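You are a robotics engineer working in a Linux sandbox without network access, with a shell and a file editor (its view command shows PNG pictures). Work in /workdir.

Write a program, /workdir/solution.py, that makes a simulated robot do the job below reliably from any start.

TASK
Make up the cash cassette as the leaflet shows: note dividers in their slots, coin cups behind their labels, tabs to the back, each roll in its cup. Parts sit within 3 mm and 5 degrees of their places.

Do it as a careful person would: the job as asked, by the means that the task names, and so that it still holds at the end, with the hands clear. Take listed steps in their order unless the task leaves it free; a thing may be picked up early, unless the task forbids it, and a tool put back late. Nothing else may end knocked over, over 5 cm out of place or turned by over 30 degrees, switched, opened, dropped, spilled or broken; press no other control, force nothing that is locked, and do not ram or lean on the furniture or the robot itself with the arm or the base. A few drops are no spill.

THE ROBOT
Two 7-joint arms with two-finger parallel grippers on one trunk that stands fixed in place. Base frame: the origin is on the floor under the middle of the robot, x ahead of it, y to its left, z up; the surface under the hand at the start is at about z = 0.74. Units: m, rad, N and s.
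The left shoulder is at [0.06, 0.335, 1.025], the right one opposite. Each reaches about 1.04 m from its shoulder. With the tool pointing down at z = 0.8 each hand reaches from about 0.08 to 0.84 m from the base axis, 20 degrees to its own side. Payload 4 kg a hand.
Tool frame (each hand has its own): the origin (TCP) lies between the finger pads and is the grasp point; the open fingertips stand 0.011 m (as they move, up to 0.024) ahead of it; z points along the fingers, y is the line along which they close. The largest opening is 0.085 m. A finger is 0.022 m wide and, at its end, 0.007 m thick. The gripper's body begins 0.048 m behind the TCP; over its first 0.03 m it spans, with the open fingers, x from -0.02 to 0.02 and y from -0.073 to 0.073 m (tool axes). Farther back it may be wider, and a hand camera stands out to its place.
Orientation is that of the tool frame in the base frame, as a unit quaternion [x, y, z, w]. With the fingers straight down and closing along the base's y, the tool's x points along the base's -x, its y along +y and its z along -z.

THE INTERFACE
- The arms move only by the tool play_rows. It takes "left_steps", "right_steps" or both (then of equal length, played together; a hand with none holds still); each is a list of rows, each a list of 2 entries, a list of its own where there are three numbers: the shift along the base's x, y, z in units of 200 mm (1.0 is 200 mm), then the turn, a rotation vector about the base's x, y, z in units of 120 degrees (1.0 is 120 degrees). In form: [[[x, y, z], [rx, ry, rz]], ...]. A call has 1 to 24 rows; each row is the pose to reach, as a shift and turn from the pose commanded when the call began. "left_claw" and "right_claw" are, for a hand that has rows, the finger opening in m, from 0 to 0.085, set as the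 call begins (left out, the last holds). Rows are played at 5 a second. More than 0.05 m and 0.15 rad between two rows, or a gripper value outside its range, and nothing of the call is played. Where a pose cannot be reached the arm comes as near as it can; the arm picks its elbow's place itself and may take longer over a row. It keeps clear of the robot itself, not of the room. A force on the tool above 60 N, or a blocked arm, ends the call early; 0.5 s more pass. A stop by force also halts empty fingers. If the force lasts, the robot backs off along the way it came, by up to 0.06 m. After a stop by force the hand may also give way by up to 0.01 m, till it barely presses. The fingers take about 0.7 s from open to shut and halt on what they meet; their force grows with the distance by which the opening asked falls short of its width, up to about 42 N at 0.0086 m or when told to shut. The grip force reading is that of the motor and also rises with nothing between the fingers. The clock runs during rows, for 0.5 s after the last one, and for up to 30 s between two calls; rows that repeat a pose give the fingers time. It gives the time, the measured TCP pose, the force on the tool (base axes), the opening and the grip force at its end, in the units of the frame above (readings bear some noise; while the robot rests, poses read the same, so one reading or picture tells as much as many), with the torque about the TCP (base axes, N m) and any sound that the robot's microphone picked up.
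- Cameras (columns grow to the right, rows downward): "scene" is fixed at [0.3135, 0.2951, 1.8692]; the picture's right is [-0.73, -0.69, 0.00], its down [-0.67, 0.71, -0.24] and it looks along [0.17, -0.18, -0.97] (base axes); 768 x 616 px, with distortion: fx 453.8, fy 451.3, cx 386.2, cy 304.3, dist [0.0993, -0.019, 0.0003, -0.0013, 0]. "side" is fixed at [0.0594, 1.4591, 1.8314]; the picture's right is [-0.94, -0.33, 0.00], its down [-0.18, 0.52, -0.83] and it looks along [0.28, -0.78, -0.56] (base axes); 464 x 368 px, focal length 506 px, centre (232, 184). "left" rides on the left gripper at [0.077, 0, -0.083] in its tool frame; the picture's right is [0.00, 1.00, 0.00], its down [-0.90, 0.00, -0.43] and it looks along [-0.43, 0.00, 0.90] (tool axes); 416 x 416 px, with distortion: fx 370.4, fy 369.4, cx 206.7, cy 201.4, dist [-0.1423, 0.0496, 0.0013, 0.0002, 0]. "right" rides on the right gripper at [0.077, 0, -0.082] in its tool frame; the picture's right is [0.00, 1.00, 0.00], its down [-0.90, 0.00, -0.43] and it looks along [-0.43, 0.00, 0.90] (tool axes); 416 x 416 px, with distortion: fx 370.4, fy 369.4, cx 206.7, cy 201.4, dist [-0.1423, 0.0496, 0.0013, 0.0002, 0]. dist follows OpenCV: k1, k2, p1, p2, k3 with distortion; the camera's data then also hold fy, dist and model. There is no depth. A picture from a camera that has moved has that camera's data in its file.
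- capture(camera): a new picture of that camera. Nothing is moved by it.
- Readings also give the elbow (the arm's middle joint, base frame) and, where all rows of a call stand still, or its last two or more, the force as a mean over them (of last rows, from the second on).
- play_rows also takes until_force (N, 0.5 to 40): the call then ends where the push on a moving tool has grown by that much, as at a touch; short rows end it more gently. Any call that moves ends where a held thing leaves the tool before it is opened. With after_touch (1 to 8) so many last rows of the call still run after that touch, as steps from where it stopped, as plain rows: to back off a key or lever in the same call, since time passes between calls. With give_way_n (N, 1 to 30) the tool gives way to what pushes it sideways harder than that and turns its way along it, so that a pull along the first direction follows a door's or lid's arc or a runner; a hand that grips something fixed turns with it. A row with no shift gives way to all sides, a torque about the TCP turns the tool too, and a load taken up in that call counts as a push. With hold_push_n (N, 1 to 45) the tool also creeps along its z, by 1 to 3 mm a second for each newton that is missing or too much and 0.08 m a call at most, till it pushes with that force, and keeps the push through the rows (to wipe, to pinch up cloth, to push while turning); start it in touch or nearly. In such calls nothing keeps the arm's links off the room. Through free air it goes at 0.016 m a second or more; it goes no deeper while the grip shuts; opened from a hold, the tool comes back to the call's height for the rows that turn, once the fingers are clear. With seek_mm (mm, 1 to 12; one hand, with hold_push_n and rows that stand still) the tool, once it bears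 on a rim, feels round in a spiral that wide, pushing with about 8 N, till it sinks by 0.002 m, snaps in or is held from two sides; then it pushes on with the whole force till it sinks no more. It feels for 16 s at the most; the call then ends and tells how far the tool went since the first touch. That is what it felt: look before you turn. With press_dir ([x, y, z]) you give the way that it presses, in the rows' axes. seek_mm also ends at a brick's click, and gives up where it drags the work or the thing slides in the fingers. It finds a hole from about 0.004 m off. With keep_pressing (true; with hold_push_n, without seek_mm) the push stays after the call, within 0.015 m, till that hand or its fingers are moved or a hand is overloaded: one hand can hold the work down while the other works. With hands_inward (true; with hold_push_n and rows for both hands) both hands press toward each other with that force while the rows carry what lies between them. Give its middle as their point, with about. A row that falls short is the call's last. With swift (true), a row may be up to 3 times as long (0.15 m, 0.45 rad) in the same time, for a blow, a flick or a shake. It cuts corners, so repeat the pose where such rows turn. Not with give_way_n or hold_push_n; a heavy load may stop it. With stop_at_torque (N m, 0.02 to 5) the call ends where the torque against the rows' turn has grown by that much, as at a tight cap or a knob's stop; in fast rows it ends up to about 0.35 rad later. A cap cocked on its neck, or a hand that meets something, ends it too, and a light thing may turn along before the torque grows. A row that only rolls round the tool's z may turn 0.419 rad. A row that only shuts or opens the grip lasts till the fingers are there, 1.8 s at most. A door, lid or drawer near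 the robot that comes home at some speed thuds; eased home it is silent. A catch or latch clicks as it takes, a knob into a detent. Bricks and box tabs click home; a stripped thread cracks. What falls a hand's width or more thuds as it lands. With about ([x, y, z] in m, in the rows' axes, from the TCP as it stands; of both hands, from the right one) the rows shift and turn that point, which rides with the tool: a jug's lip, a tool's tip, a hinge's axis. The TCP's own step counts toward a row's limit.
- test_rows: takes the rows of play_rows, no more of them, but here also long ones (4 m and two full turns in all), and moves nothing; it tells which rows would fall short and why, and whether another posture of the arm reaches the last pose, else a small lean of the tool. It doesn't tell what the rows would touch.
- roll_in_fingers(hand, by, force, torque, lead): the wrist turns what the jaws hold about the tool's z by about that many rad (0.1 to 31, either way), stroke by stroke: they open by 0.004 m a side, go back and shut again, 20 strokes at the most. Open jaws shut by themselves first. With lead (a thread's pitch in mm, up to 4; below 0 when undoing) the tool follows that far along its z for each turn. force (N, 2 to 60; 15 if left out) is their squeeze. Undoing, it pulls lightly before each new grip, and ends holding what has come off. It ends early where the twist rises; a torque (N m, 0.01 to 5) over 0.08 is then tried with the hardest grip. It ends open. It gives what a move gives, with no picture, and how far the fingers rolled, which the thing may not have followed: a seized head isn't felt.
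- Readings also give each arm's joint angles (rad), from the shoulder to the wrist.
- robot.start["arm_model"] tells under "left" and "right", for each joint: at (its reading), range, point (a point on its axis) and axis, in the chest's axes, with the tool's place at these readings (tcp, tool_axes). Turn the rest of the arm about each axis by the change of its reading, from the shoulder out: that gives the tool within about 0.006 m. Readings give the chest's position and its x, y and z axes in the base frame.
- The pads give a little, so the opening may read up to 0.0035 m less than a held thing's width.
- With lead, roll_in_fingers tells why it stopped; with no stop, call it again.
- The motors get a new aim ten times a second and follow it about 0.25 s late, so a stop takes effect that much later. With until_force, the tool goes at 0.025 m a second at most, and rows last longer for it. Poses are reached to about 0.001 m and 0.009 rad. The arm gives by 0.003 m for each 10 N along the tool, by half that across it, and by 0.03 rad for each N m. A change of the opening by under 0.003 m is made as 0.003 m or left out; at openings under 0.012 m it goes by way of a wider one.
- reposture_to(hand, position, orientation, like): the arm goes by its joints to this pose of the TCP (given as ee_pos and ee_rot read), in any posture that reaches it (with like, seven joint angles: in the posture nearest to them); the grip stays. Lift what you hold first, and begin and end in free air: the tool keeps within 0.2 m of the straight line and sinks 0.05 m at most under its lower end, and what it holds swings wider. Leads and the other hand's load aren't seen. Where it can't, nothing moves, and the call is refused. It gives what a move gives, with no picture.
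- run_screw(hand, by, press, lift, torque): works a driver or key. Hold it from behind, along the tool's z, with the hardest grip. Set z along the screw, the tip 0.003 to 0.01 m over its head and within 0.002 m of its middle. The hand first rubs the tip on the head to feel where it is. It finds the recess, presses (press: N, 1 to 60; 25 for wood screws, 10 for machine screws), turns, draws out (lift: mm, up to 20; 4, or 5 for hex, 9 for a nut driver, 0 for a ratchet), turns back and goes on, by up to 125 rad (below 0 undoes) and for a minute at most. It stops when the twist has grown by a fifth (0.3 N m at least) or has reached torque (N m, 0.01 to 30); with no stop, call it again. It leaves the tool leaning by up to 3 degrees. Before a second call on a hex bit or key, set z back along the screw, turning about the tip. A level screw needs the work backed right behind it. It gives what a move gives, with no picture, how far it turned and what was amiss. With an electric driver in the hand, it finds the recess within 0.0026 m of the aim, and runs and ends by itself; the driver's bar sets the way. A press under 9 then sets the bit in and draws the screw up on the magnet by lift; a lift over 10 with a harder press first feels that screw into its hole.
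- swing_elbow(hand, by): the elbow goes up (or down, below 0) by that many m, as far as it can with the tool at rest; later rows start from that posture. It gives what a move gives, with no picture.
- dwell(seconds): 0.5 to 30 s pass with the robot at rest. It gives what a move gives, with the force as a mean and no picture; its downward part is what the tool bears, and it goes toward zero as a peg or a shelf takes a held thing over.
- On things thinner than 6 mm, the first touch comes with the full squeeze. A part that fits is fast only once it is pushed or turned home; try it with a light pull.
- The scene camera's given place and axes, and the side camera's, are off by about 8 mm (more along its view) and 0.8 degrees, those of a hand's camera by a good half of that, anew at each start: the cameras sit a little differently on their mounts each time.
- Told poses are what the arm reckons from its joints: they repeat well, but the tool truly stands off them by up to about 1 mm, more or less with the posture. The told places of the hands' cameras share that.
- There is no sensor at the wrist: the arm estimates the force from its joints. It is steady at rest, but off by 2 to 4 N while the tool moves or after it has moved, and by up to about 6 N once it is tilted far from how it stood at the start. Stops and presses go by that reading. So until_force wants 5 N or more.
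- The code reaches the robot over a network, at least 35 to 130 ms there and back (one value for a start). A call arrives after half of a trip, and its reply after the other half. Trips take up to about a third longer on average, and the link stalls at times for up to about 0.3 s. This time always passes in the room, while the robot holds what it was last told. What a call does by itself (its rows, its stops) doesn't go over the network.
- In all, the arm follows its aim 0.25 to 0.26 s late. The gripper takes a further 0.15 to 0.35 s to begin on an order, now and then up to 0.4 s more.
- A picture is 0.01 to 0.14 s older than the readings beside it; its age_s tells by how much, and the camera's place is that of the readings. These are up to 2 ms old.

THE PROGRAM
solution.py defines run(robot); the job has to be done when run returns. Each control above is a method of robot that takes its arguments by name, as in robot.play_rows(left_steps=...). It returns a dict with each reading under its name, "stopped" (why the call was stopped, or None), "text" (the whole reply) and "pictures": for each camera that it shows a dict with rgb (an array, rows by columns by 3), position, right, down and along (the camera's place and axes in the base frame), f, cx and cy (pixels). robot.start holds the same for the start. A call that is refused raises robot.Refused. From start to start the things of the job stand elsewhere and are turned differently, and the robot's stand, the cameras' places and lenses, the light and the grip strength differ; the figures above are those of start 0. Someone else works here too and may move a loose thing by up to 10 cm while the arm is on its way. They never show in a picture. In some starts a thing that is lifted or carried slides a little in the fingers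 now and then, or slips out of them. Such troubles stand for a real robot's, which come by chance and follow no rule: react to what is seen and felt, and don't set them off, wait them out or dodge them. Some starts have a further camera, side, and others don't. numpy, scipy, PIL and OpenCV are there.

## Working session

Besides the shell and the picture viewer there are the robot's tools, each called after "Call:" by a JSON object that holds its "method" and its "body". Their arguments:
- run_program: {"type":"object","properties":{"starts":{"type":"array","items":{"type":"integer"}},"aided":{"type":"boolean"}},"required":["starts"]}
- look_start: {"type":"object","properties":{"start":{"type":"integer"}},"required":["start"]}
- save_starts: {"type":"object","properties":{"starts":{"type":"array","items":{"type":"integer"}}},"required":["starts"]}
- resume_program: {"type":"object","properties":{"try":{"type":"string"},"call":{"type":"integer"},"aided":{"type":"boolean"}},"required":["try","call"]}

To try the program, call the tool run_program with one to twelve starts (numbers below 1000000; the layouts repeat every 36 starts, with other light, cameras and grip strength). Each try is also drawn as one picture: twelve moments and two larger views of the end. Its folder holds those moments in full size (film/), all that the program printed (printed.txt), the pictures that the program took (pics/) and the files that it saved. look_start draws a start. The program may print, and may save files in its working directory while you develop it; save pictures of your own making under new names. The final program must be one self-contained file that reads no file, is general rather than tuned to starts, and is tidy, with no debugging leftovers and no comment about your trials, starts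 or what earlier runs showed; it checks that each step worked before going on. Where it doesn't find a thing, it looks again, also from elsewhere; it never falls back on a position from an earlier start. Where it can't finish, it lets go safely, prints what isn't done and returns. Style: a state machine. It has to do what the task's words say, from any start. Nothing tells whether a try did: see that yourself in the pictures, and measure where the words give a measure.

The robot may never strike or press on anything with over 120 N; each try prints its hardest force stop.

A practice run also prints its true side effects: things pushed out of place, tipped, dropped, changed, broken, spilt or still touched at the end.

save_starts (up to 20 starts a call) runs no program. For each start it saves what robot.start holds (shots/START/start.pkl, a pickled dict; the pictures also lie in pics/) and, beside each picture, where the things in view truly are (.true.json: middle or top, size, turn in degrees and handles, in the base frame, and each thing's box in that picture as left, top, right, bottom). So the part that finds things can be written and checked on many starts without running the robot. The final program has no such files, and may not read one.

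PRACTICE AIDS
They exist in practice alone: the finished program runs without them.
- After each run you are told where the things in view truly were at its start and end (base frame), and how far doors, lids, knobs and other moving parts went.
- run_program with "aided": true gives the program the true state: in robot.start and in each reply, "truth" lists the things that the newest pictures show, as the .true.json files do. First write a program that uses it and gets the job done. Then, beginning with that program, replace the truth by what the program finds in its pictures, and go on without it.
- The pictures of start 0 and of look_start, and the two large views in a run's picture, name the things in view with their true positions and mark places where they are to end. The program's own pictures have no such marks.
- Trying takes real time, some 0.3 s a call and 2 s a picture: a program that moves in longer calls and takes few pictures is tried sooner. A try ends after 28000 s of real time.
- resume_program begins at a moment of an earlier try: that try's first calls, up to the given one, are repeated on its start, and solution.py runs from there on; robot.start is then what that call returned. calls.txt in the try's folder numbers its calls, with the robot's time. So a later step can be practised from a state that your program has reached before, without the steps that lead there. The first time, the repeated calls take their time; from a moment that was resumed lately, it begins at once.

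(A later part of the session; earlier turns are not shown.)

```bash
cd /workdir && cat src/30_vision*
```

```text
# ---------------------------------------------------------------- pictures and model fitting

def tip_reach(opening):
    """How far the fingertips stand ahead of the TCP: the fingers swing on links."""
    link = 0.0571
    return 0.024 - link + np.sqrt(link ** 2 - (opening / 2 - 0.0063) ** 2)


def finger_boxes(opening):
    tip, half = tip_reach(opening) / MM, opening / 2 / MM
    return np.array([solid for s in (-1, 1) for solid in (
        box(-11, 11, s * half, s * (half + 7.5), tip - 38, tip),
        box(-14, 14, s * half, s * (half + 16), tip - 46, tip - 30),
        box(-19, 19, s * half, s * (half + 34), tip - 60, tip - 44),
        box(-19, 19, s * half, s * (half * 0.55 + 50), tip - 76, tip - 56))])


class Mount:
    """How a camera truly sits, as a correction to its told pose, and what it makes of white."""

    def __init__(self):
        self.error = np.eye(4)
        self.white = np.ones(3, np.float32)


class View:
    def __init__(self, picture, mount, tool, opening):
        self.told = frame(picture["position"], Rotation.from_matrix(
            np.c_[picture["right"], picture["down"], picture["along"]]).as_matrix())
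        self.mount, self.covers = mount, []
        self.cover(finger_boxes(opening), tool)
        self.focal = np.array([picture["f"], picture.get("fy", picture["f"])])
        self.centre = np.array([picture["cx"], picture["cy"]])
        self.lens = np.asarray(picture.get("dist", np.zeros(5)))
        self.rgb = cv2.GaussianBlur(np.asarray(picture["rgb"], np.float32) / 255, (0, 0), 0.7)
        self.size = np.array(self.rgb.shape[1::-1])

    @property
    def pose(self):
        return self.told @ self.mount.error

    def cover(self, boxes, pose):
        """Note a part of the robot that stands in the picture."""
        self.covers.append((boxes, inverse(self.told) @ pose))

    def project(self, points):
        local = carry(inverse(self.pose), points)
        depth = np.maximum(local[..., 2], 1e-3)
        x, y = local[..., 0] / depth, local[..., 1] / depth
        k1, k2, p1, p2, k3 = self.lens
        r = np.minimum(x * x + y * y, 2.0)
        gain = 1 + r * (k1 + r * (k2 + r * k3))
        bent = np.stack([x * gain + 2 * p1 * x * y + p2 * (r + 2 * x * x),
                         y * gain + 2 * p2 * x * y + p1 * (r + 2 * y * y)], -1)
        return bent * self.focal + self.centre

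    def ground(self, pixel, height):
        """The point at that height which shows at the pixel."""
        bent = (np.asarray(pixel, float) - self.centre) / self.focal
        ray = self.pose[:3, :3] @ np.r_[cv2.undistortPoints(bent[None, None], np.eye(3), self.lens)[0, 0], 1]
        return self.pose[:3, 3] + ray * (height - self.pose[2, 3]) / min(ray[2], -0.2)

    @cached_property
    def hsv(self):
        """Hue, saturation and brightness, free of the cast and with the table's brightness near 1."""
        return cv2.cvtColor(cv2.GaussianBlur(self.rgb, (0, 0), 1) / self.mount.white, cv2.COLOR_RGB2HSV)

    @cached_property
    def edge_maps(self):
        """For each of 12 directions, how clear an edge lies across it near each pixel."""
        right, down = (cv2.Sobel(self.rgb, cv2.CV_32F, *order) / 8 for order in ((1, 0), (0, 1)))
        power = (right ** 2 + down ** 2).mean(2)
        maps = []
        for angle in np.arange(12) * np.pi / 12:
            part = ((right * np.cos(angle) + down * np.sin(angle)) ** 2).mean(2)
            level = (part / (part + 0.018 ** 2) * (part / (power + 1e-9)) ** 4).astype(np.float32)
            maps.append(cv2.GaussianBlur(cv2.dilate(level, np.ones((3, 3))), (0, 0), 1.3))
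        return np.array(maps)

    def colours(self, pixels):
        grid = np.clip(pixels, -10, 3000).astype(np.float32).reshape(len(pixels), -1, 2)
        found = cv2.remap(self.rgb, grid, None, cv2.INTER_LINEAR, borderMode=cv2.BORDER_REPLICATE)
        return found.reshape(*pixels.shape[:-1], 3)

    def shows(self, points, others=()):
        """Which points lie in the picture, behind neither the robot nor one of the others."""
        pixels = self.project(points)
        seen = ((pixels > 4) & (pixels < self.size - 5)).all(1)
        covers = [(shape.boxes, pose, 0.8 * MM) for shape, pose in others]
        covers += [(boxes, self.told @ pose, 2 * MM) for boxes, pose in self.covers]
        for boxes, pose, margin in covers:
            back = inverse(pose)
            seen[seen] = ~hidden(carry(back, points[seen]), carry(back, self.pose[:3, 3]), boxes, margin)
        return seen


class Trace:
    """A shape's edges laid into a view, and how strong an edge the picture has beside each."""
    STEP = 0.5

    def __init__(self, view, shape, pose, reach, others=()):
        edges = shape.edges(carry(inverse(pose), view.pose[:3, 3]), pose[2, :3])
        whole = max(len(edges.points), 1)
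        edges = edges[view.shows(carry(pose, edges.points), others)]
        spots = carry(pose, edges.points)
        pixels = view.project(spots)
        moves = np.stack([(view.project(spots + axis * 1e-5) - pixels) / 1e-5 for axis in pose[:3, :3].T], 2)
        run = np.einsum("nij,nj->ni", moves, edges.along)
        keep = np.linalg.norm(run, axis=1) > 0.12 * np.linalg.norm(moves, axis=(1, 2))
        edges, moves, run, self.pixels = edges[keep], moves[keep], unit(run[keep]), pixels[keep]
        self.view, self.edges, self.share = view, edges, len(self.pixels) / whole
        self.normals = run[:, ::-1] * [1, -1]
        across = np.einsum("ni,nij->nj", self.normals, moves)
        self.slopes = np.c_[across, np.cross(edges.points, across)]
        away = np.outer(1 / carry(inverse(view.pose), spots[keep])[:, 2], view.pose[:3, 2] @ pose[:3, :3])
        self.recession = np.c_[away, np.cross(edges.points, away)]
        self.offsets = np.arange(-np.ceil(reach), np.ceil(reach) + 0.1, self.STEP)
        self.strength = np.zeros((0, len(self.offsets)))
        if len(self.pixels):
            self.strength = self._strength(run, np.sign((across * edges.brighter).sum(1)))

    def _strength(self, run, sign):
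        steps = np.r_[self.offsets[0] - self.STEP, self.offsets, self.offsets[-1] + self.STEP]
        line = self.pixels[:, None] + steps[:, None] * self.normals[:, None]
        colours = sum(self.view.colours(line + k * run[:, None]) for k in (-1.5, 0, 1.5)) / 3
        change = colours[:, 2:] - colours[:, :-2]
        return np.sqrt((change ** 2).mean(2)) * (change.sum(2) * sign[:, None] >= 0)

    def _peaks(self):
        """From 0 to 1, how clear the edge is at each offset (but the outermost) where there is one."""
        before, here, after = self.strength[:, :-2], self.strength[:, 1:-1], self.strength[:, 2:]
        return np.where((here > before) & (here >= after) & (here > 0.009), here / (here + 0.025), 0)

    def votes(self, twists, blur):
        """How well the edges would sit after each of these small changes of the pose."""
        if not len(self.pixels):
            return np.zeros(len(twists))
        level = cv2.dilate(self._peaks().astype(np.float32), np.ones((1, 2 * int(blur / self.STEP) + 1)))
        level = cv2.GaussianBlur(level, (0, 1), blur / self.STEP)
        moves = self.slopes @ twists.T / (1 + self.recession @ twists.T)
        index = np.rint((moves - self.offsets[1]) / self.STEP).astype(np.intp)
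        return np.take_along_axis(level, np.clip(index, 0, level.shape[1] - 1), 1).sum(0)

    def matches(self):
        """For each point the offset in pixels to the nearest clear edge, and a weight."""
        peaks = self._peaks()
        best = (peaks * np.exp(-(self.offsets[1:-1] / self.offsets[-1]) ** 2 * 1.5)).argmax(1)
        rows = np.arange(len(peaks))
        a, b, c = (self.strength[rows, best + k] for k in range(3))
        fine = np.clip(0.5 * (c - a) / np.maximum(2 * b - a - c, 1e-9), -1, 1)
        return self.offsets[best + 1] + fine * self.STEP, peaks[rows, best]


@dataclass
class Fit:
    pose: np.ndarray
    quality: float = 0.0   # the share of the edges in view that agree with the pictures
    clarity: float = 0.0   # the same, with faint edges counting less
    share: float = 0.0     # the share of the edges that is in view


FLAT = np.array([10 * MM, 10 * MM, 0, 0, 0, 10 * DEG])
FREE = np.array([10 * MM, 10 * MM, 10 * MM, 10 * DEG, 10 * DEG, 10 * DEG])


def search(views, shape, pose, span, others=(), count=1, budget=8000):
    """The best distinct poses on a grid that spans so much, along and about the shape's own axes."""
    slopes = np.vstack([Trace(view, shape, pose, 1, others).slopes for view in views])
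    if len(slopes) < 8:
        return [pose]
    sweep = np.percentile(np.abs(slopes), 90, axis=0) * span
    pitch = 1.0
    while np.prod(2 * np.ceil(sweep / pitch) + 1) > budget:
        pitch *= 1.1
    axes = [np.linspace(-s, s, 2 * int(np.ceil(w / pitch)) + 1) for s, w in zip(span, sweep)]
    twists = np.stack(np.meshgrid(*axes), -1).reshape(-1, 6)
    reach = min((np.abs(slopes) @ span).max() + 3, 120)
    votes = sum(Trace(view, shape, pose, reach, others).votes(twists, 0.45 * pitch) for view in views)
    found = []
    for _ in range(count):
        best = twists[votes.argmax()]
        found.append(pose @ twist(best))
        votes[(np.abs(twists - best) <= 0.3 * span).all(1)] = 0
    return found


def refine(views, shape, pose, slack, others=(), reaches=(4, 3, 2, 2)):
    """Draw the shape's edges onto those in the pictures; slack tells how freely the pose may move."""
    start = pose
    for reach in reaches:
        traces = [Trace(view, shape, pose, reach, others) for view in views]
        slopes = np.vstack([trace.slopes for trace in traces])
        if len(slopes) < 8:
            return Fit(pose)
        leeway = np.maximum(np.linalg.norm(slopes[:, :3], axis=1) * 0.35 * MM, 1)
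        slopes = slopes * slack
        gaps, weights = np.hstack([trace.matches() for trace in traces])
        gone = untwist(inverse(start) @ pose) / np.maximum(slack, 1e-9) * (slack > 0)
        step = np.zeros(6)
        for width in (reach, reach / 2, reach / 4, reach / 4):
            trust = weights / (1 + ((gaps - slopes @ step) / width / leeway) ** 2)
            step = np.linalg.solve(slopes.T @ (slopes * trust[:, None]) + 4 * np.eye(6),
                                   slopes.T @ (gaps * trust) - 4 * gone)
        pose = pose @ twist(step * slack)
    miss = np.abs(gaps - slopes @ step) / leeway
    return Fit(pose, np.mean((weights > 0) & (miss < 1)), np.mean(weights * np.exp(-miss ** 2 / 2)),
               max(trace.share for trace in traces))


def locate(views, shape, pose, span, others=(), slack=None, guesses=1, play=0.0):
    """The best fit within the span, and some play; of two that are nearly as good, the one nearer to the pose."""
    slack = span + play if slack is None else slack
    starts = search(views, shape, pose, span, others, guesses) + [pose] * (guesses > 1)
    fits = [refine(views, shape, search(views, shape, start, np.maximum(span * 0.25, play), others)[0], slack, others)
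            for start in starts]
    return max(fits, key=lambda fit: fit.clarity * (
        1 - 0.06 * np.linalg.norm(untwist(inverse(pose) @ fit.pose)[span > 0] / span[span > 0])))


def calibrate(views, poses):
    """Solve for the camera's mount and the cassette's pose from views of it from several sides."""
    mount, first = views[0].mount, poses[0]
    values = np.r_[untwist(mount.error), first[:2, 3], heading(first)]

    def place(values):
        return shift(*values[6:8], TABLE) @ turn(z=values[8])

    def misses(values):
        mount.error = twist(values[:6])
        rows = [values[:6] / [0.004, 0.004, 0.006, 0.008, 0.008, 0.008]]
        for trace, (gaps, weights) in found:
            pixels = trace.view.project(carry(place(values), trace.edges.points))
            rows.append((((pixels - trace.pixels) * trace.normals).sum(1) - gaps) * weights)
        return np.concatenate(rows)

    traces = [Trace(view, CASSETTE, pose, 2) for view, pose in zip(views, poses)]
    found = [(trace, trace.matches()) for trace in traces]
    values = least_squares(misses, values, loss="soft_l1", x_scale=0.01).x
    mount.error = twist(values[:6])
    return place(values)


@dataclass(frozen=True)
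class Colour:
    """Ranges of hue (degrees), saturation and brightness."""
    hue: tuple = (0, 360)
    vivid: tuple = (0.33, 1.0)
    shade: tuple = (0.15, 2.0)

    def likeness(self, hsv):
        ranges = np.array([self.hue, self.vivid, self.shade], np.float32)
        beyond = np.abs(wrap(hsv - ranges.mean(1), 360)) - np.ptp(ranges, axis=1) / 2
        return np.exp(-((np.maximum(beyond, 0) / (5, 0.08, 0.08)) ** 2).sum(-1))

    def share(self, view, points):
        """How much of what shows of these points has the colour."""
        columns, rows = np.rint(view.project(points[view.shows(points)])).astype(int).T
        return self.likeness(view.hsv[rows, columns]).mean() if len(rows) else 0.0


def candidates(view, shape, colour, stances, count, turns, known=(), tile=60):
    """Rough poses beside the known things at which the shape might show, in one of the stances."""
    tint = colour.likeness(view.hsv).astype(np.float32)
    for other, pose in known:
        outline = view.project(carry(pose, np.vstack([corners(solid) for solid in other.boxes])))
        cv2.fillConvexPoly(tint, cv2.convexHull(np.clip(outline, -3000, 3000).astype(np.int32)), 0)
    layers = np.pad(np.concatenate([view.edge_maps, tint[None]]), ((0, 0), (1, 1), (1, 1)))
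    found = []
    for top, left in itertools.product(range(0, view.size[1], tile), range(0, view.size[0], tile)):
        rows, columns = np.nonzero(cv2.blur(tint[top:top + tile, left:left + tile], (9, 9))[::3, ::3] > 0.25)
        if not len(rows):
            continue
        pixels = np.c_[columns * 3 + left, rows * 3 + top]
        for stance, angle in itertools.product(stances, np.arange(turns) * 10 * DEG):
            pose = turn(z=angle) @ stance
            middle = carry(pose, shape.core).mean(0)
            anchor = view.ground(pixels.mean(0), middle[2])
            posed = shift(*(anchor - middle)) @ pose
            edges = shape.edges(carry(inverse(posed), view.pose[:3, 3]), posed[2, :3])
            edges = edges[::max(len(edges.points) // 50, 1)]
            marks = view.project(carry(posed, np.vstack([edges.points, shape.core])))
            n = len(edges.points)
            run = view.project(carry(posed, edges.points + edges.along * MM)) - marks[:n]
            layer = np.r_[np.rint(np.arctan2(run[:, 0], -run[:, 1]) * 12 / np.pi) % 12, [12] * len(shape.core)]
            at = np.clip(pixels[:, None] + np.rint(marks - view.project(anchor)).astype(int) + 1, 0, view.size + 1)
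            values = layers[layer.astype(int), at[..., 1], at[..., 0]]
            scores = values[:, :n].mean(1) * (0.3 + values[:, n:].mean(1))
            found.append((scores.max(), pixels[scores.argmax()], pose, middle))
    chosen = []
    for _, pixel, pose, middle in sorted(found, key=lambda entry: -entry[0]):
        pose = shift(*(view.ground(pixel, middle[2]) - middle)) @ pose
        if not any(near(pose, other, 12 * MM, 25 * DEG) for other in chosen):
            chosen.append(pose)
        if len(chosen) == count:
            break
    return chosen
```

```bash
cd /workdir && cat src/40_arm* src/50_things*
```

```text
# ---------------------------------------------------------------- the arms

DOWN = np.diag([1.0, -1.0, -1.0, 1.0])  # fingers down, the camera on the far side
SHOULDER = np.array([0.06, 0.33, 1.025])
UPPER_ARM, FOREARM, WRIST_TO_TCP = 0.4208, 0.3143, 0.3095
JOINT_LIMITS = np.array([2.9, 2.1, 2.9, 2.42, 2.9, 1.95, 2.7])
FULL_STRETCH = 0.722
ELBOW_OUT = 35 * DEG
WIDE = 0.085
FAST, STEADY, SLOW, CREEP = 0.045, 0.025, 0.006, 0.002  # m per row
TOUCH = 8.0
PLUMB = 25 * DEG  # the pitch at which the camera looks straight down


def hand_boxes(opening):
    """Fingers, knuckles, body, camera and wrist, in the tool's frame."""
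    knuckle = 62 + opening / 8 / MM
    return np.vstack([finger_boxes(opening), [
        box(-20, 20, -knuckle, knuckle, -95, -48), box(-40, 40, -45, 45, -140, -76),
        box(-65, 0, -25, 25, -145, -90), box(40, 102, -22, 22, -118, -74),
        box(-48, 80, -48, 48, -360, -140)]])


def attitude(spin=0.0, pitch=0.0):
    """The hand turned about the upright, its fingers pitched toward the side of its camera."""
    return turn(z=spin) @ DOWN @ turn(y=pitch)


class Arm:
    def __init__(self, robot, name, readings):
        self.robot, self.name, self.readings = robot, name, readings
        self.side = 1 if name == "left" else -1
        self.mount = Mount()
        self.camera = inverse(self.pose) @ self.look().told
        self.rest = shift(0.36, 0.58 * self.side, 1.08) @ DOWN

    def read(self, what):
        return np.asarray(self.readings[f"{self.name}_{what}"], float)

    @property
    def pose(self):
        return frame(self.read("ee_pos"), Rotation.from_quat(self.read("ee_rot")).as_matrix())

    @property
    def opening(self):
        return float(self.read("gripper_width"))

    def look(self):
        self.readings.update(self.robot.capture(camera=self.name))
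        return View(self.readings["pictures"][self.name], self.mount, self.pose, self.opening)

    def wrist(self, pose):
        """The wrist as seen from the shoulder; the right arm is the left one's mirror image."""
        return carry(pose, (0, 0, -WRIST_TO_TCP)) * (1, self.side, 1) - SHOULDER

    def posture(self, pose):
        """The joint angles that reach the pose with the elbow up and out, or None."""
        wrist = self.wrist(pose)
        stretch = np.linalg.norm(wrist)
        if not 0.2 < stretch < FULL_STRETCH:
            return None
        way = wrist / stretch
        out = unit(np.cross(UP, way))
        ahead = (UPPER_ARM ** 2 - FOREARM ** 2 + stretch ** 2) / (2 * stretch)
        elbow = way * ahead + np.sqrt(UPPER_ARM ** 2 - ahead ** 2) * (
            np.cross(way, out) * np.cos(ELBOW_OUT) + out * np.sin(ELBOW_OUT))
        joints, link = [], Rotation.identity()
        for bone in (elbow, wrist - elbow):
            x, y, z = link.inv().apply(unit(bone))
            joints += [np.arctan2(y, x), np.arccos(z)]
            link = link * Rotation.from_euler("ZY", joints[-2:])
        mirror = np.diag([1, self.side, 1])
        axes = link.as_matrix().T @ mirror @ pose[:3, :3] @ mirror
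        joints += [np.arctan2(axes[1, 2], axes[0, 2]), np.arccos(np.clip(axes[2, 2], -1, 1)),
                   np.arctan2(-axes[2, 1], axes[2, 0])]
        joints[0] *= -1
        return np.array(joints) if np.all(np.abs(joints) < JOINT_LIMITS) else None

    def strain(self, pose):
        """0 for a pose that is reached with ease, about 1 for an awkward one, endless beyond reach."""
        joints = self.posture(pose)
        if joints is None:
            return np.inf
        stretch = np.linalg.norm(self.wrist(pose))
        return np.maximum([(stretch - 0.69) / 0.03, (0.36 - stretch) / 0.06, abs(joints[4]) - 1.2,
                           (0.6 - joints[5]) / 0.3, (abs(joints[6]) - 1.5) / 1.2], 0).sum()

    def viewpoint(self, target, distance, axes):
        """The tool's pose, with these axes, at which the camera looks at the target from that far."""
        return shift(*(target - carry(axes @ self.camera, (0, 0, distance)))) @ axes

    def _call(self, control, **arguments):
        try:
            self.readings.update(control(**arguments))
        except self.robot.Refused:
            return False
        return not self.readings["stopped"]

    def _play(self, poses, start, claw=None, **options):
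        rows = [[((pose[:3, 3] - start[:3, 3]) / 0.2).tolist(),
                 (untwist(pose @ inverse(start))[3:] / (120 * DEG)).tolist()] for pose in poses]
        options[f"{self.name}_steps"] = rows
        if claw is not None:
            options[f"{self.name}_claw"] = float(claw)
        return self._call(self.robot.play_rows, **options)

    def leg(self, start, goal, pace, turning=0.125):
        """Eased rows from start to goal; the hand spins the way round that its last joint allows."""
        leans = [lean(pose @ DOWN) for pose in (start, goal)]
        spins = [heading(levelled(pose @ DOWN)) for pose in (start, goal)]
        now, then = self.posture(start), self.posture(goal)
        rough = 0 if now is None or then is None else self.side * (now[6] - then[6])
        first = np.r_[start[:3, 3], leans[0][:2], spins[0]]
        change = np.r_[goal[:3, 3], leans[1][:2], spins[1]] - first
        change[5] = rough + wrap(change[5] - rough)
        rows = max(np.linalg.norm(change[:3]) / pace, np.linalg.norm(change[3:]) / min(turning, 12 * pace))
        count = int(np.ceil(rows)) + 2
        speeds = np.minimum(np.minimum(np.arange(count), np.arange(count)[::-1]) + 1, 3)
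        return [shift(*v[:3]) @ turn(*v[3:5]) @ attitude(v[5])
                for v in first + np.outer(np.cumsum(speeds) / speeds.sum(), change)]

    def move(self, *goals, pace=FAST, **options):
        """Go through the goals and come to rest; False where the arm was stopped or fell short."""
        start, poses = self.pose, []
        for before, goal in zip((start,) + goals, goals):
            if not near(before, goal, 0.1 * MM, 0.05 * DEG):
                poses += self.leg(before, goal, pace, 0.25) + [goal] if options.get("swift") else self.leg(before, goal, pace)
        poses.append(goals[-1])
        for chunk in np.array_split(poses, np.ceil(len(poses) / 24)):
            if not self._play(chunk, start, **options):
                return False
            start = chunk[-1]
            if not near(self.pose, start, 8 * MM, 3 * DEG):
                return False
        return True

    def feel(self, *goals, pace=SLOW, force=TOUCH):
        """Move, but stop at a touch; True where the way was free."""
        return self.move(*goals, pace=pace, until_force=force)

    def set_fingers(self, opening):
        self._play([self.pose] * 2, self.pose, claw=opening)

    def straighten(self, pose):
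        """Go to a pose in free air by the joints, so as to arrive in the usual posture."""
        return self._call(self.robot.reposture_to, hand=self.name, position=pose[:3, 3].tolist(),
                          orientation=Rotation.from_matrix(pose[:3, :3]).as_quat().tolist(),
                          like=self.posture(pose).tolist())

    def is_twisted(self):
        usual = self.posture(self.pose)
        return usual is None or np.abs(self.read("joint angles") - usual)[[1, 3, 4, 5, 6]].max() > 0.5


# ---------------------------------------------------------------- the things and how to hold them

COINS = ("1 ct", "2 ct", "5 ct", "10 ct", "20 ct", "50 ct", "1 euro", "2 euro")
HUES = ((-10, 9), (200, 232), (15, 36), (105, 150), (42, 68), (262, 305))  # from 5 ct upward
NEUTRAL = (0.0, 0.2)
DARK = Colour(vivid=NEUTRAL, shade=(0.0, 0.6))
CUP_COLOURS = [Colour(vivid=NEUTRAL, shade=(0.72, 2.0)), Colour(vivid=NEUTRAL, shade=(0.28, 0.62)),
               *map(Colour, HUES)]
ROLL_COLOURS = [Colour(vivid=NEUTRAL, shade=(0.95, 2.0)), Colour(vivid=NEUTRAL, shade=(0.5, 0.95)),
                *map(Colour, HUES[:2]), Colour((20, 48), (0.42, 1.0), (0.9, 2.0)), *map(Colour, HUES[3:])]
AHEAD, LEFT = np.eye(3)[:2]
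HALF_TURN = turn(z=np.pi)
PITCHES = (0, 8, -8, 16, -16, 24, -24, 32, -32, 40, -40)


@dataclass
class Grasp:
    pose: np.ndarray  # of the tool, in the frame of the thing
    width: float
    opening: float
    cost: float


def pinches(tip, closing, width, opening, cost=0.0, approach=-UP, pitches=PITCHES):
    """Grasps that close along a line, with the fingers' foremost corner as deep as the tip (all in mm)."""
    for across, pitch in itertools.product((closing, -closing), pitches):
        middle = (np.array(tip) - approach * 11 * abs(np.sin(pitch * DEG))) * MM
        pose = frame(middle, np.c_[np.cross(across, approach), across, approach]) @ turn(y=pitch * DEG)
        yield Grasp(pose @ shift(z=-tip_reach(width * MM)), width * MM, opening * MM,
                    cost + (abs(pitch) + max(-pitch, 0) / 2) / 30)


class Thing:
    """A part that has a seat in the cassette."""
    hand = "right"
    turns = 18      # steps of 10 degrees until it looks the same again
    drop = 0.0      # from how high above its seat it may be let go
    sure = 0.7      # the share of its edges that has to agree with a picture
    freedom = np.ones(6)

    def __init__(self, name, shape, colour, seat):
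        self.name, self.shape, self.colour, self.seat = name, shape, colour, seat
        self.pose, self.missing, self.seated, self.tries = None, True, False, 0

    def twins(self, pose):
        """The poses that are as good as this one."""
        return [pose, pose @ HALF_TURN]

    def rivals(self, pose):
        """The poses that a picture may pass off as this one."""
        return [pose]

    def fit(self, views, poses, span, others, guesses=1, play=0.0):
        """The best fit near any of the poses; the first of them is favoured."""
        fits = [locate(views, self.shape, pose, span * self.freedom, others, None, guesses, play * self.freedom)
                for pose in poses]
        return max(fits, key=lambda fit: fit.quality + 0.015 * (fit is fits[0]))

    def routes(self, goal):
        """The ways by which it may be carried, the best first, each as its poses on the way."""
        return [[goal]]

    def entry(self, attempt):
        """The way from just above the cassette's walls into the seat, relative to the seat."""
        return [shift(z=(WALL + 4 - FLOOR) * MM)]

    def tint(self, view, pose):
        return self.colour.share(view, carry(pose, self.shape.core))

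    def foot(self, pose):
        return carry(pose, corners(self.shape.bounds))[:, 2].min()

    def off_seat(self):
        return min((apart(self.seat, pose) for pose in self.twins(self.pose)), key=lambda off: off[1])


class Divider(Thing):
    sure = 0.6

    def __init__(self, name, seat):
        super().__init__(f"{name} note divider", DIVIDER, Colour(vivid=NEUTRAL, shade=(0.55, 2.0)), seat)
        self.stances = [turn(x=np.pi / 2)]

    def grasps(self):
        for x in (0, 15, -15, 30, -30):
            yield from pinches((x, 0, -4), LEFT, 3, 18, abs(x) / 40)

    def entry(self, attempt):
        """The far corner goes in first and slides up to the wall; then the near corner swings in."""
        corner, extra = shift(77.4 * MM, 0, -24 * MM), 0.5 * (attempt % 3)
        steps = [(-2.5, 4, 4), (-2.5, -6, 4), (0.8 + extra, -6, 4), (1 + extra, -6, 0), (0.3 + extra, -8, 0)]
        return [shift(x * MM, 0, (WALL - FLOOR + z) * MM) @ corner @ turn(y=tilt * DEG) @ inverse(corner)
                for x, z, tilt in steps]


class Cup(Thing):
    hand = "left"
    turns = 36
    drop = 12 * MM

    def __init__(self, coin, seat):
        super().__init__(f"{COINS[coin]} cup", CUP, CUP_COLOURS[coin], seat)
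        self.stances = [np.eye(4)]

    def twins(self, pose):
        return [pose]

    def rivals(self, pose):
        return [pose, pose @ HALF_TURN]

    def grasps(self):
        for x, y in itertools.product((0, 20, -20), (18.7, -18.7)):
            yield from pinches((x, y, RIM - 17), LEFT, 2.5, 13, abs(x) / 50)
        yield from pinches((53.7, 0, TAB - 25), AHEAD, 2.5, 13, 1.0)
        yield from pinches((-53.7, 0, RIM - 16), AHEAD, 2.5, 13, 2.0)


class Roll(Thing):
    drop = 34 * MM
    freedom = np.array([1, 1, 1, 0, 1, 1])

    def __init__(self, coin, cup):
        shape = ROLLS[coin]
        super().__init__(f"{COINS[coin]} roll", shape, ROLL_COLOURS[coin],
                         cup.seat @ shift(z=3.8 * MM + shape.radius))
        self.cup, self.stances = cup, [np.eye(4)]

    def routes(self, goal):
        """Across the cups, so that it can't fall into a wrong one."""
        goal = goal @ shift(x=-5 * MM)
        aside = carry(inverse(goal), self.pose[:3, 3])[1]
        across = [[goal @ shift(y=aside) @ quarter, goal @ quarter, goal]
                  for quarter in (turn(z=np.pi / 2), turn(z=-np.pi / 2))]
        return across * bool(abs(aside) > 0.03) + [[goal]]

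    def grasps(self):
        radius = self.shape.radius / MM
        for depth in (min(radius - 2, 10), radius - 4.6):
            yield from pinches((0, 0, -depth), LEFT, 2 * radius, 2 * radius + 9, (10 - depth) / 2)
```

```bash
cd /workdir && cat src/60_scene* src/70_planning*
```

```text
# ---------------------------------------------------------------- what is known of the table

TABLE_TOP = np.array([box(-2000, 2000, -2000, 2000, -100, 0)])
LEAFLET = np.array([box(0, 300, -215, 360, 0, 300)])  # all the room that it may take up
LEAFLET_FOOT = shift(180 * MM) @ turn(y=18 * DEG)
MAT_CELL = np.array([box(-55, 55, -26, 26, 0, 10), box(-24, 24, -10.3, 10.3, 10, 13)])
ON_MAT = 9.7 * MM
SNUG = np.array([2 * MM, 2 * MM, 1.5 * MM, 0.4 * DEG, 0.4 * DEG, 0.4 * DEG])
NUDGE = np.array([5 * MM, 5 * MM, 0, 0, 0, 1.5 * DEG])


def on_table(pose):
    return shift(*pose[:2, 3], TABLE) @ turn(z=heading(pose))


def loaded_rack(slots):
    return Solid([*RACK.boxes, *(carry(slot, DIVIDER.boxes[0]) for slot in slots)])


class Scene:
    def __init__(self, cassette, bays):
        self.cassette = self.middle = cassette
        dividers = [Divider(name, cassette @ shift(SLOT_MIDDLE * MM, y * MM, (FLOOR + 24) * MM))
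                    for name, y in zip(("right", "middle", "left"), SLOT_SIDES[::-1])]
        cups = [Cup(coin, cassette @ shift(BAY_MIDDLE * MM, BAY_SIDES[bay] * MM, FLOOR * MM))
                for coin, bay in enumerate(bays)]
        self.things = dividers + cups + [Roll(coin, cup) for coin, cup in enumerate(cups)]
        self.racked = dict(zip(dividers, RACK_SLOTS))
        self.rack = self.rack_home = None
        self.rack_missing = True
        self.mat = []

    def parts(self, *without):
        """The shapes that may hide something, with their poses."""
        parts = [(thing.shape, thing.pose) for thing in self.things
                 if thing.pose is not None and thing not in without]
        if self.rack is not None and RACK not in without:
            parts.append((RACK, self.rack))
        return parts if CASSETTE in without else parts + [(CASSETTE, self.cassette)]

    def bulk(self, *without, leaflet=True):
        """All that a hand has to keep clear of."""
        return Bulk([(shape.boxes, pose) for shape, pose in self.parts(*without)]
                    + [(MAT_CELL, pose) for pose in self.mat]
                    + [(TABLE_TOP, self.middle)] + [(LEAFLET, self.middle @ LEAFLET_FOOT)] * leaflet)

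    def _sight_cassette(self, view):
        return locate([view], CASSETTE, on_table(self.cassette), NUDGE, self.parts(CASSETTE), SNUG)

    def move_cassette(self, pose):
        change, self.cassette = pose @ inverse(self.cassette), pose
        for thing in self.things:
            thing.seat = change @ thing.seat
            if thing.seated:
                thing.pose = change @ thing.pose

    def follow_cassette(self, close, wide):
        """Find the cassette in a wide view, then more exactly in a close one; the wide one is shifted to agree."""
        rough = self._sight_cassette(wide)
        if rough.quality < 0.5:
            return False
        self.move_cassette(rough.pose)
        fine = self._sight_cassette(close)
        if fine.quality > 0.35 and near(fine.pose, rough.pose, 4 * MM, 1.2 * DEG):
            self.move_cassette(fine.pose)
            wide.told = fine.pose @ inverse(rough.pose) @ wide.told
        return True

    def update(self, view, things):
        """Follow those of the things that should show in the view, and look for the missing ones."""
        if any(thing in self.racked for thing in things):
            self.follow_rack(view)
        things = [thing for thing in things if thing not in self.racked]
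        for thing in things:
            if thing.pose is not None and view.shows(carry(thing.pose, thing.shape.core)).all():
                fit = thing.fit([view], thing.rivals(thing.pose), FLAT * 0.6, self.parts(thing))
                thing.missing = fit.quality < thing.sure - 0.08 or thing.tint(view, fit.pose) < 0.25
                if not thing.missing:
                    thing.pose = fit.pose
        sightings = [(merit, thing, pose) for thing in things if thing.missing
                     for merit, pose in self._sightings(view, thing)]
        for _, thing, pose in sorted(sightings, key=lambda sighting: -sighting[0]):
            if thing.missing and self._is_vacant(thing, pose):
                thing.pose, thing.missing = pose, False
                if isinstance(thing, Roll) and not thing.tries:
                    self.mat.append(on_table(pose))

    def _sightings(self, view, thing):
        ground = TABLE + ON_MAT * isinstance(thing, Roll)
        stances = [raised(stance, ground - thing.foot(stance)) for stance in thing.stances]
        known = [(other.shape, other.pose) for other in self.things if not other.missing]
        for pose in candidates(view, thing.shape, thing.colour, stances, 5, thing.turns, known):
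            fit = thing.fit([view], thing.rivals(pose), FLAT * 0.7, known)
            tint = thing.tint(view, fit.pose)
            if fit.quality > thing.sure and fit.share > 0.7 and tint > 0.3:
                yield fit.quality * (0.5 + tint), fit.pose

    def _is_vacant(self, thing, pose):
        ahead, aside, _ = carry(inverse(self.cassette), pose[:3, 3])
        return -0.2 < ahead < 0.4 and abs(aside) < 0.75 and not any(
            inside(carry(inverse(other.pose) @ pose, thing.shape.core), other.shape.bounds[None]).mean() > 0.3
            for other in self.things if not other.missing)

    def follow_rack(self, view):
        """Find the rack by its outline with the dividers that stand in it."""
        shape, others = loaded_rack(self.racked.values()), self.parts(RACK, *self.racked)
        fits = [] if self.rack is None else [locate([view], shape, self.rack, FLAT, others)]
        if not fits or fits[0].quality < 0.72:
            fits += [locate([view], shape, pose, FLAT * 0.7, others)
                     for pose in candidates(view, shape, DARK, [shift(z=TABLE) @ HALF_TURN], 5, 18, others)]
        fits = [fit for fit in fits if fit.share > 0.7 and fit.quality > 0.6]
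        self.rack_missing = not fits
        if fits:
            self.rack = max(fits, key=lambda fit: fit.quality).pose
        for divider, slot in self.racked.items():
            divider.missing = self.rack_missing
            if fits:
                divider.pose = self.rack @ slot


def find_cassette(view):
    span = np.array([15 * MM, 15 * MM, 15 * MM, 0, 0, 6 * DEG])
    fits = [locate([view], CASSETTE, pose, span, slack=FREE)
            for pose in candidates(view, CASSETTE, DARK, [shift(z=TABLE)], 3, 36, tile=140)]
    if fits:
        best = max(fits, key=lambda fit: fit.quality)
        fits += [locate([view], CASSETTE, best.pose @ shift(y=y * MM), span / 2, slack=FREE) for y in (44, -44)]
    fits = [fit for fit in fits if fit.quality > 0.55 and fit.share > 0.4]
    return max(fits, key=lambda fit: fit.quality).pose if fits else None


def white_of(view, cassette):
    """The colour of white: its cast from the cassette's grey floor, its brightness from the table."""
    floor = carry(cassette, lattice(box(0, 100, -160, 160, FLOOR, FLOOR), (9, 15, 1)))
    grey = np.median(view.colours(view.project(floor)), 0)
    return (grey * np.percentile((view.rgb / grey).max(2), 90)).astype(np.float32)


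def read_labels(views, cassette):
    """For each coin its bay. The labels have the cups' colours; of the two pale ones, 1 ct has dark print."""
    costs = []
    for label in LABELS:
        points = carry(cassette, lattice(label, (9, 21, 1)))
        paper = np.abs(np.arange(len(points)) % 21 - 10) > 8
        view = max(views, key=lambda view: view.shows(points).mean() - apart(view.pose, cassette)[0] / 10)
        rgb = view.colours(view.project(points)) / view.mount.white
        hue, saturation, _ = cv2.cvtColor(rgb.mean(0)[None, None], cv2.COLOR_RGB2HSV)[0, 0]
        ink = rgb.mean(1).reshape(9, 21)[2:7, 4:17].mean() / rgb[paper].mean() - 1
        costs.append([saturation * 5 + ink, saturation * 5 - ink]
                     + [abs(wrap(hue - np.mean(hues), 360)) / 30 * min(saturation * 5, 1) for hues in HUES])
    return linear_sum_assignment(np.transpose(costs))[1]


# ---------------------------------------------------------------- planning

HOVER = 45 * MM                # above a grasp, for the last look
CARRY_HEIGHT = TABLE + 0.068   # of a load's foot: above the tabs and the dividers
CLEAR_HEIGHT = TABLE + 0.10    # of an empty hand's TCP
HEADROOM = 6 * MM              # below a load, in case it slides in the fingers
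LANE = 70 * MM                 # this far behind the cassette's middle a hand passes the leaflet
GAP = 0.8 * MM


@dataclass
class Plan:
    arm: Arm
    grasp: Grasp
    pose: np.ndarray  # of the thing as it lies, the way round in which it is to be taken
    cost: float


def grasping_boxes(grasp):
    return np.vstack([hand_boxes(grasp.opening), finger_boxes(grasp.width)])


def release_height(bulk, boxes, tool, most):
    """How far above that pose the hand has to stay to be clear of everything, or None."""
    for height in np.arange(0, most + 1e-6, 0.5 * MM):
        if bulk.room(boxes, raised(tool, height), UP * HOVER) > GAP:
            return height
    return None


def plan_move(arm, thing, pose, goal, bulk):
    """The easiest grasp by which the arm can take the thing at the pose and leave it at the goal."""
    def strain(place, grasp):
        tool = place @ grasp.pose
        return max(arm.strain(tool), arm.strain(raised(tool, max(CARRY_HEIGHT - thing.foot(place), HOVER))))

    options = [Plan(arm, grasp, twin, grasp.cost + leaving + strain(twin, grasp))
               for grasp in thing.grasps() for leaving in [strain(goal, grasp)] if leaving < np.inf
               for twin in thing.twins(pose)]
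    itself, best = Bulk([(thing.shape.boxes, np.eye(4))]), None
    for plan in sorted(options, key=lambda plan: plan.cost):
        if plan.cost >= (best.cost if best else np.inf):
            break
        grasp, boxes = plan.grasp, grasping_boxes(plan.grasp)
        room = bulk.room(boxes, plan.pose @ grasp.pose, UP * HOVER, enough=4 * MM)
        if room < GAP or itself.room(hand_boxes(grasp.opening), grasp.pose) < GAP:
            continue
        height = release_height(bulk, boxes, goal @ grasp.pose, thing.drop)
        if height is not None:
            plan.cost += (4 * MM - room) / (3 * MM) + height / (6 * MM)
            if not best or plan.cost < best.cost:
                best = plan
    return best


def at_height(pose, height):
    return raised(pose, height - pose[2, 3])


def at_least(pose, height):
    return at_height(pose, max(pose[2, 3], height))


def round_leaflet(scene, start, end):
    """The corners of a level way that passes in front of the leaflet."""
    lane = scene.middle[0, 3] + LANE
    return [shift(lane - pose[0, 3]) @ pose for pose in (start, end)
            if pose[0, 3] > lane + 0.02 and abs(start[1, 3] - end[1, 3]) > 0.12]


def plan_route(arm, scene, thing, grip, goal):
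    """The tool's level way to above the goal, no higher than it takes to clear what lies between."""
    bulk, start = scene.bulk(thing, leaflet=False), arm.pose
    options = []
    for route in thing.routes(goal):
        stops = [at_height(pose @ grip, start[2, 3]) for pose in route]
        stops = [start, *round_leaflet(scene, start, stops[0]), *stops]
        way = [start] + [pose for a, b in zip(stops, stops[1:]) for pose in arm.leg(a, b, 0.02)]
        lift = 20 * MM
        for pose in way:
            while lift < 0.15 and min(bulk.room(thing.shape.boxes, raised(pose, lift - HEADROOM) @ inverse(grip), UP * HOVER),
                                      bulk.room(hand_boxes(arm.opening), raised(pose, lift), UP * HOVER)) < 6 * MM:
                lift += 2 * MM
        strain = max(arm.strain(raised(pose, lift)) for pose in way)
        options.append((min(strain, 9) + len(way) / 40 - 2 * len(route), [raised(pose, lift) for pose in stops]))
    return min(options, key=lambda option: option[0])[1]


@dataclass
class Shove:
    """Two spread fingers go down beside the rack, then drive it ahead of them along an arc."""
    path: list
    opening: float
    end: np.ndarray


def arc(rack, length, angle):
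    """The rack's poses along an arc that begins across its slots; its y points away from the robot."""
    return [rack @ turn(z=angle * part / 2) @ shift(y=length * part * np.sinc(angle * part / 2 / np.pi))
            @ turn(z=angle * part / 2) for part in np.linspace(0, 1, 5)]


def shoves(arm, scene, poses, pull, aside):
    """The ways to pull the rack by its farthest divider, or to push it by its body, through the poses."""
    others = scene.bulk(RACK, *scene.racked)
    for pitch, height in itertools.product(np.arange(0, 51, 5) * DEG, (0,) if pull else (4 * MM, 10.5 * MM)):
        if pull:
            opening, back = WIDE, 9 * MM
            edge = (aside, max(slot[1, 3] for slot in scene.racked.values()) + 1.5 * MM, 53 * MM)
            touch = (-11 * MM, 0, tip_reach(opening) - 16 * MM)
        else:
            opening, back = 0.074, -4 * MM
            edge = (0, RACK.bounds[0, 1], height + 22 * MM * np.sin(pitch))
            touch = (11 * MM, 0, tip_reach(opening))
            if edge[2] > RACK.bounds[1, 2] - 2.5 * MM:
                continue
        hold = frame(edge) @ attitude(np.pi / 2, pitch) @ inverse(frame(touch))
        path = [pose @ hold for pose in [poses[0] @ shift(y=back)] + poses]
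        if all(arm.strain(raised(tool, lift)) < 1 for tool in path for lift in (0, 0.08)) and all(
                others.room(hand_boxes(opening), tool, UP * HOVER) > 1.5 * MM for tool in path):
            yield Shove(path, opening, poses[-1])


def plan_pull(arm, scene):
    """The least pull that brings the dividers in the rack within reach, or else nearest to it."""
    others, boxes = scene.bulk(RACK, *scene.racked), loaded_rack(scene.racked.values()).boxes
    options = [(length * MM, angle * DEG) for length in range(10, 121, 5) for angle in range(-60, 61, 5)
               if abs(angle * DEG) * 33 <= length]
    for length, angle in sorted(options, key=lambda option: np.hypot(option[0] / 0.05, option[1] / 0.4)):
        poses = arc(scene.rack, -length, angle)
        if any(others.room(boxes, raised(pose, 2.5 * MM)) < 2 * MM for pose in poses[1:]):
            continue
        short = arc(scene.rack, 7 * MM - length, angle * 0.85)[-1]
        if all(plan_move(arm, divider, short @ slot, divider.seat, others)
               for divider, slot in reversed(scene.racked.items())):
            aside = np.clip(-angle / length * 0.0015, -25 * MM, 25 * MM)
            for shove in shoves(arm, scene, poses, True, aside):
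                return shove
    return None


def rack_astray(scene, rack):
    """How far the rack is from where it was found: 1 is 5 cm or 30 degrees."""
    return np.linalg.norm(np.array(apart(rack, scene.rack_home)) / (0.05, 30 * DEG))


def plan_push(arm, scene):
    """The push that brings the empty rack nearest to where it was found."""
    options = [arc(scene.rack, length * MM, angle * DEG) for length in range(10, 141, 5)
               for angle in range(-60, 61, 3) if abs(angle * DEG) * 55 <= length]
    for poses in sorted(options, key=lambda poses: rack_astray(scene, poses[-1]))[:60]:
        if rack_astray(scene, poses[-1]) < rack_astray(scene, scene.rack) - 0.1:
            for shove in shoves(arm, scene, poses, False, 0):
                return shove
    return None
```

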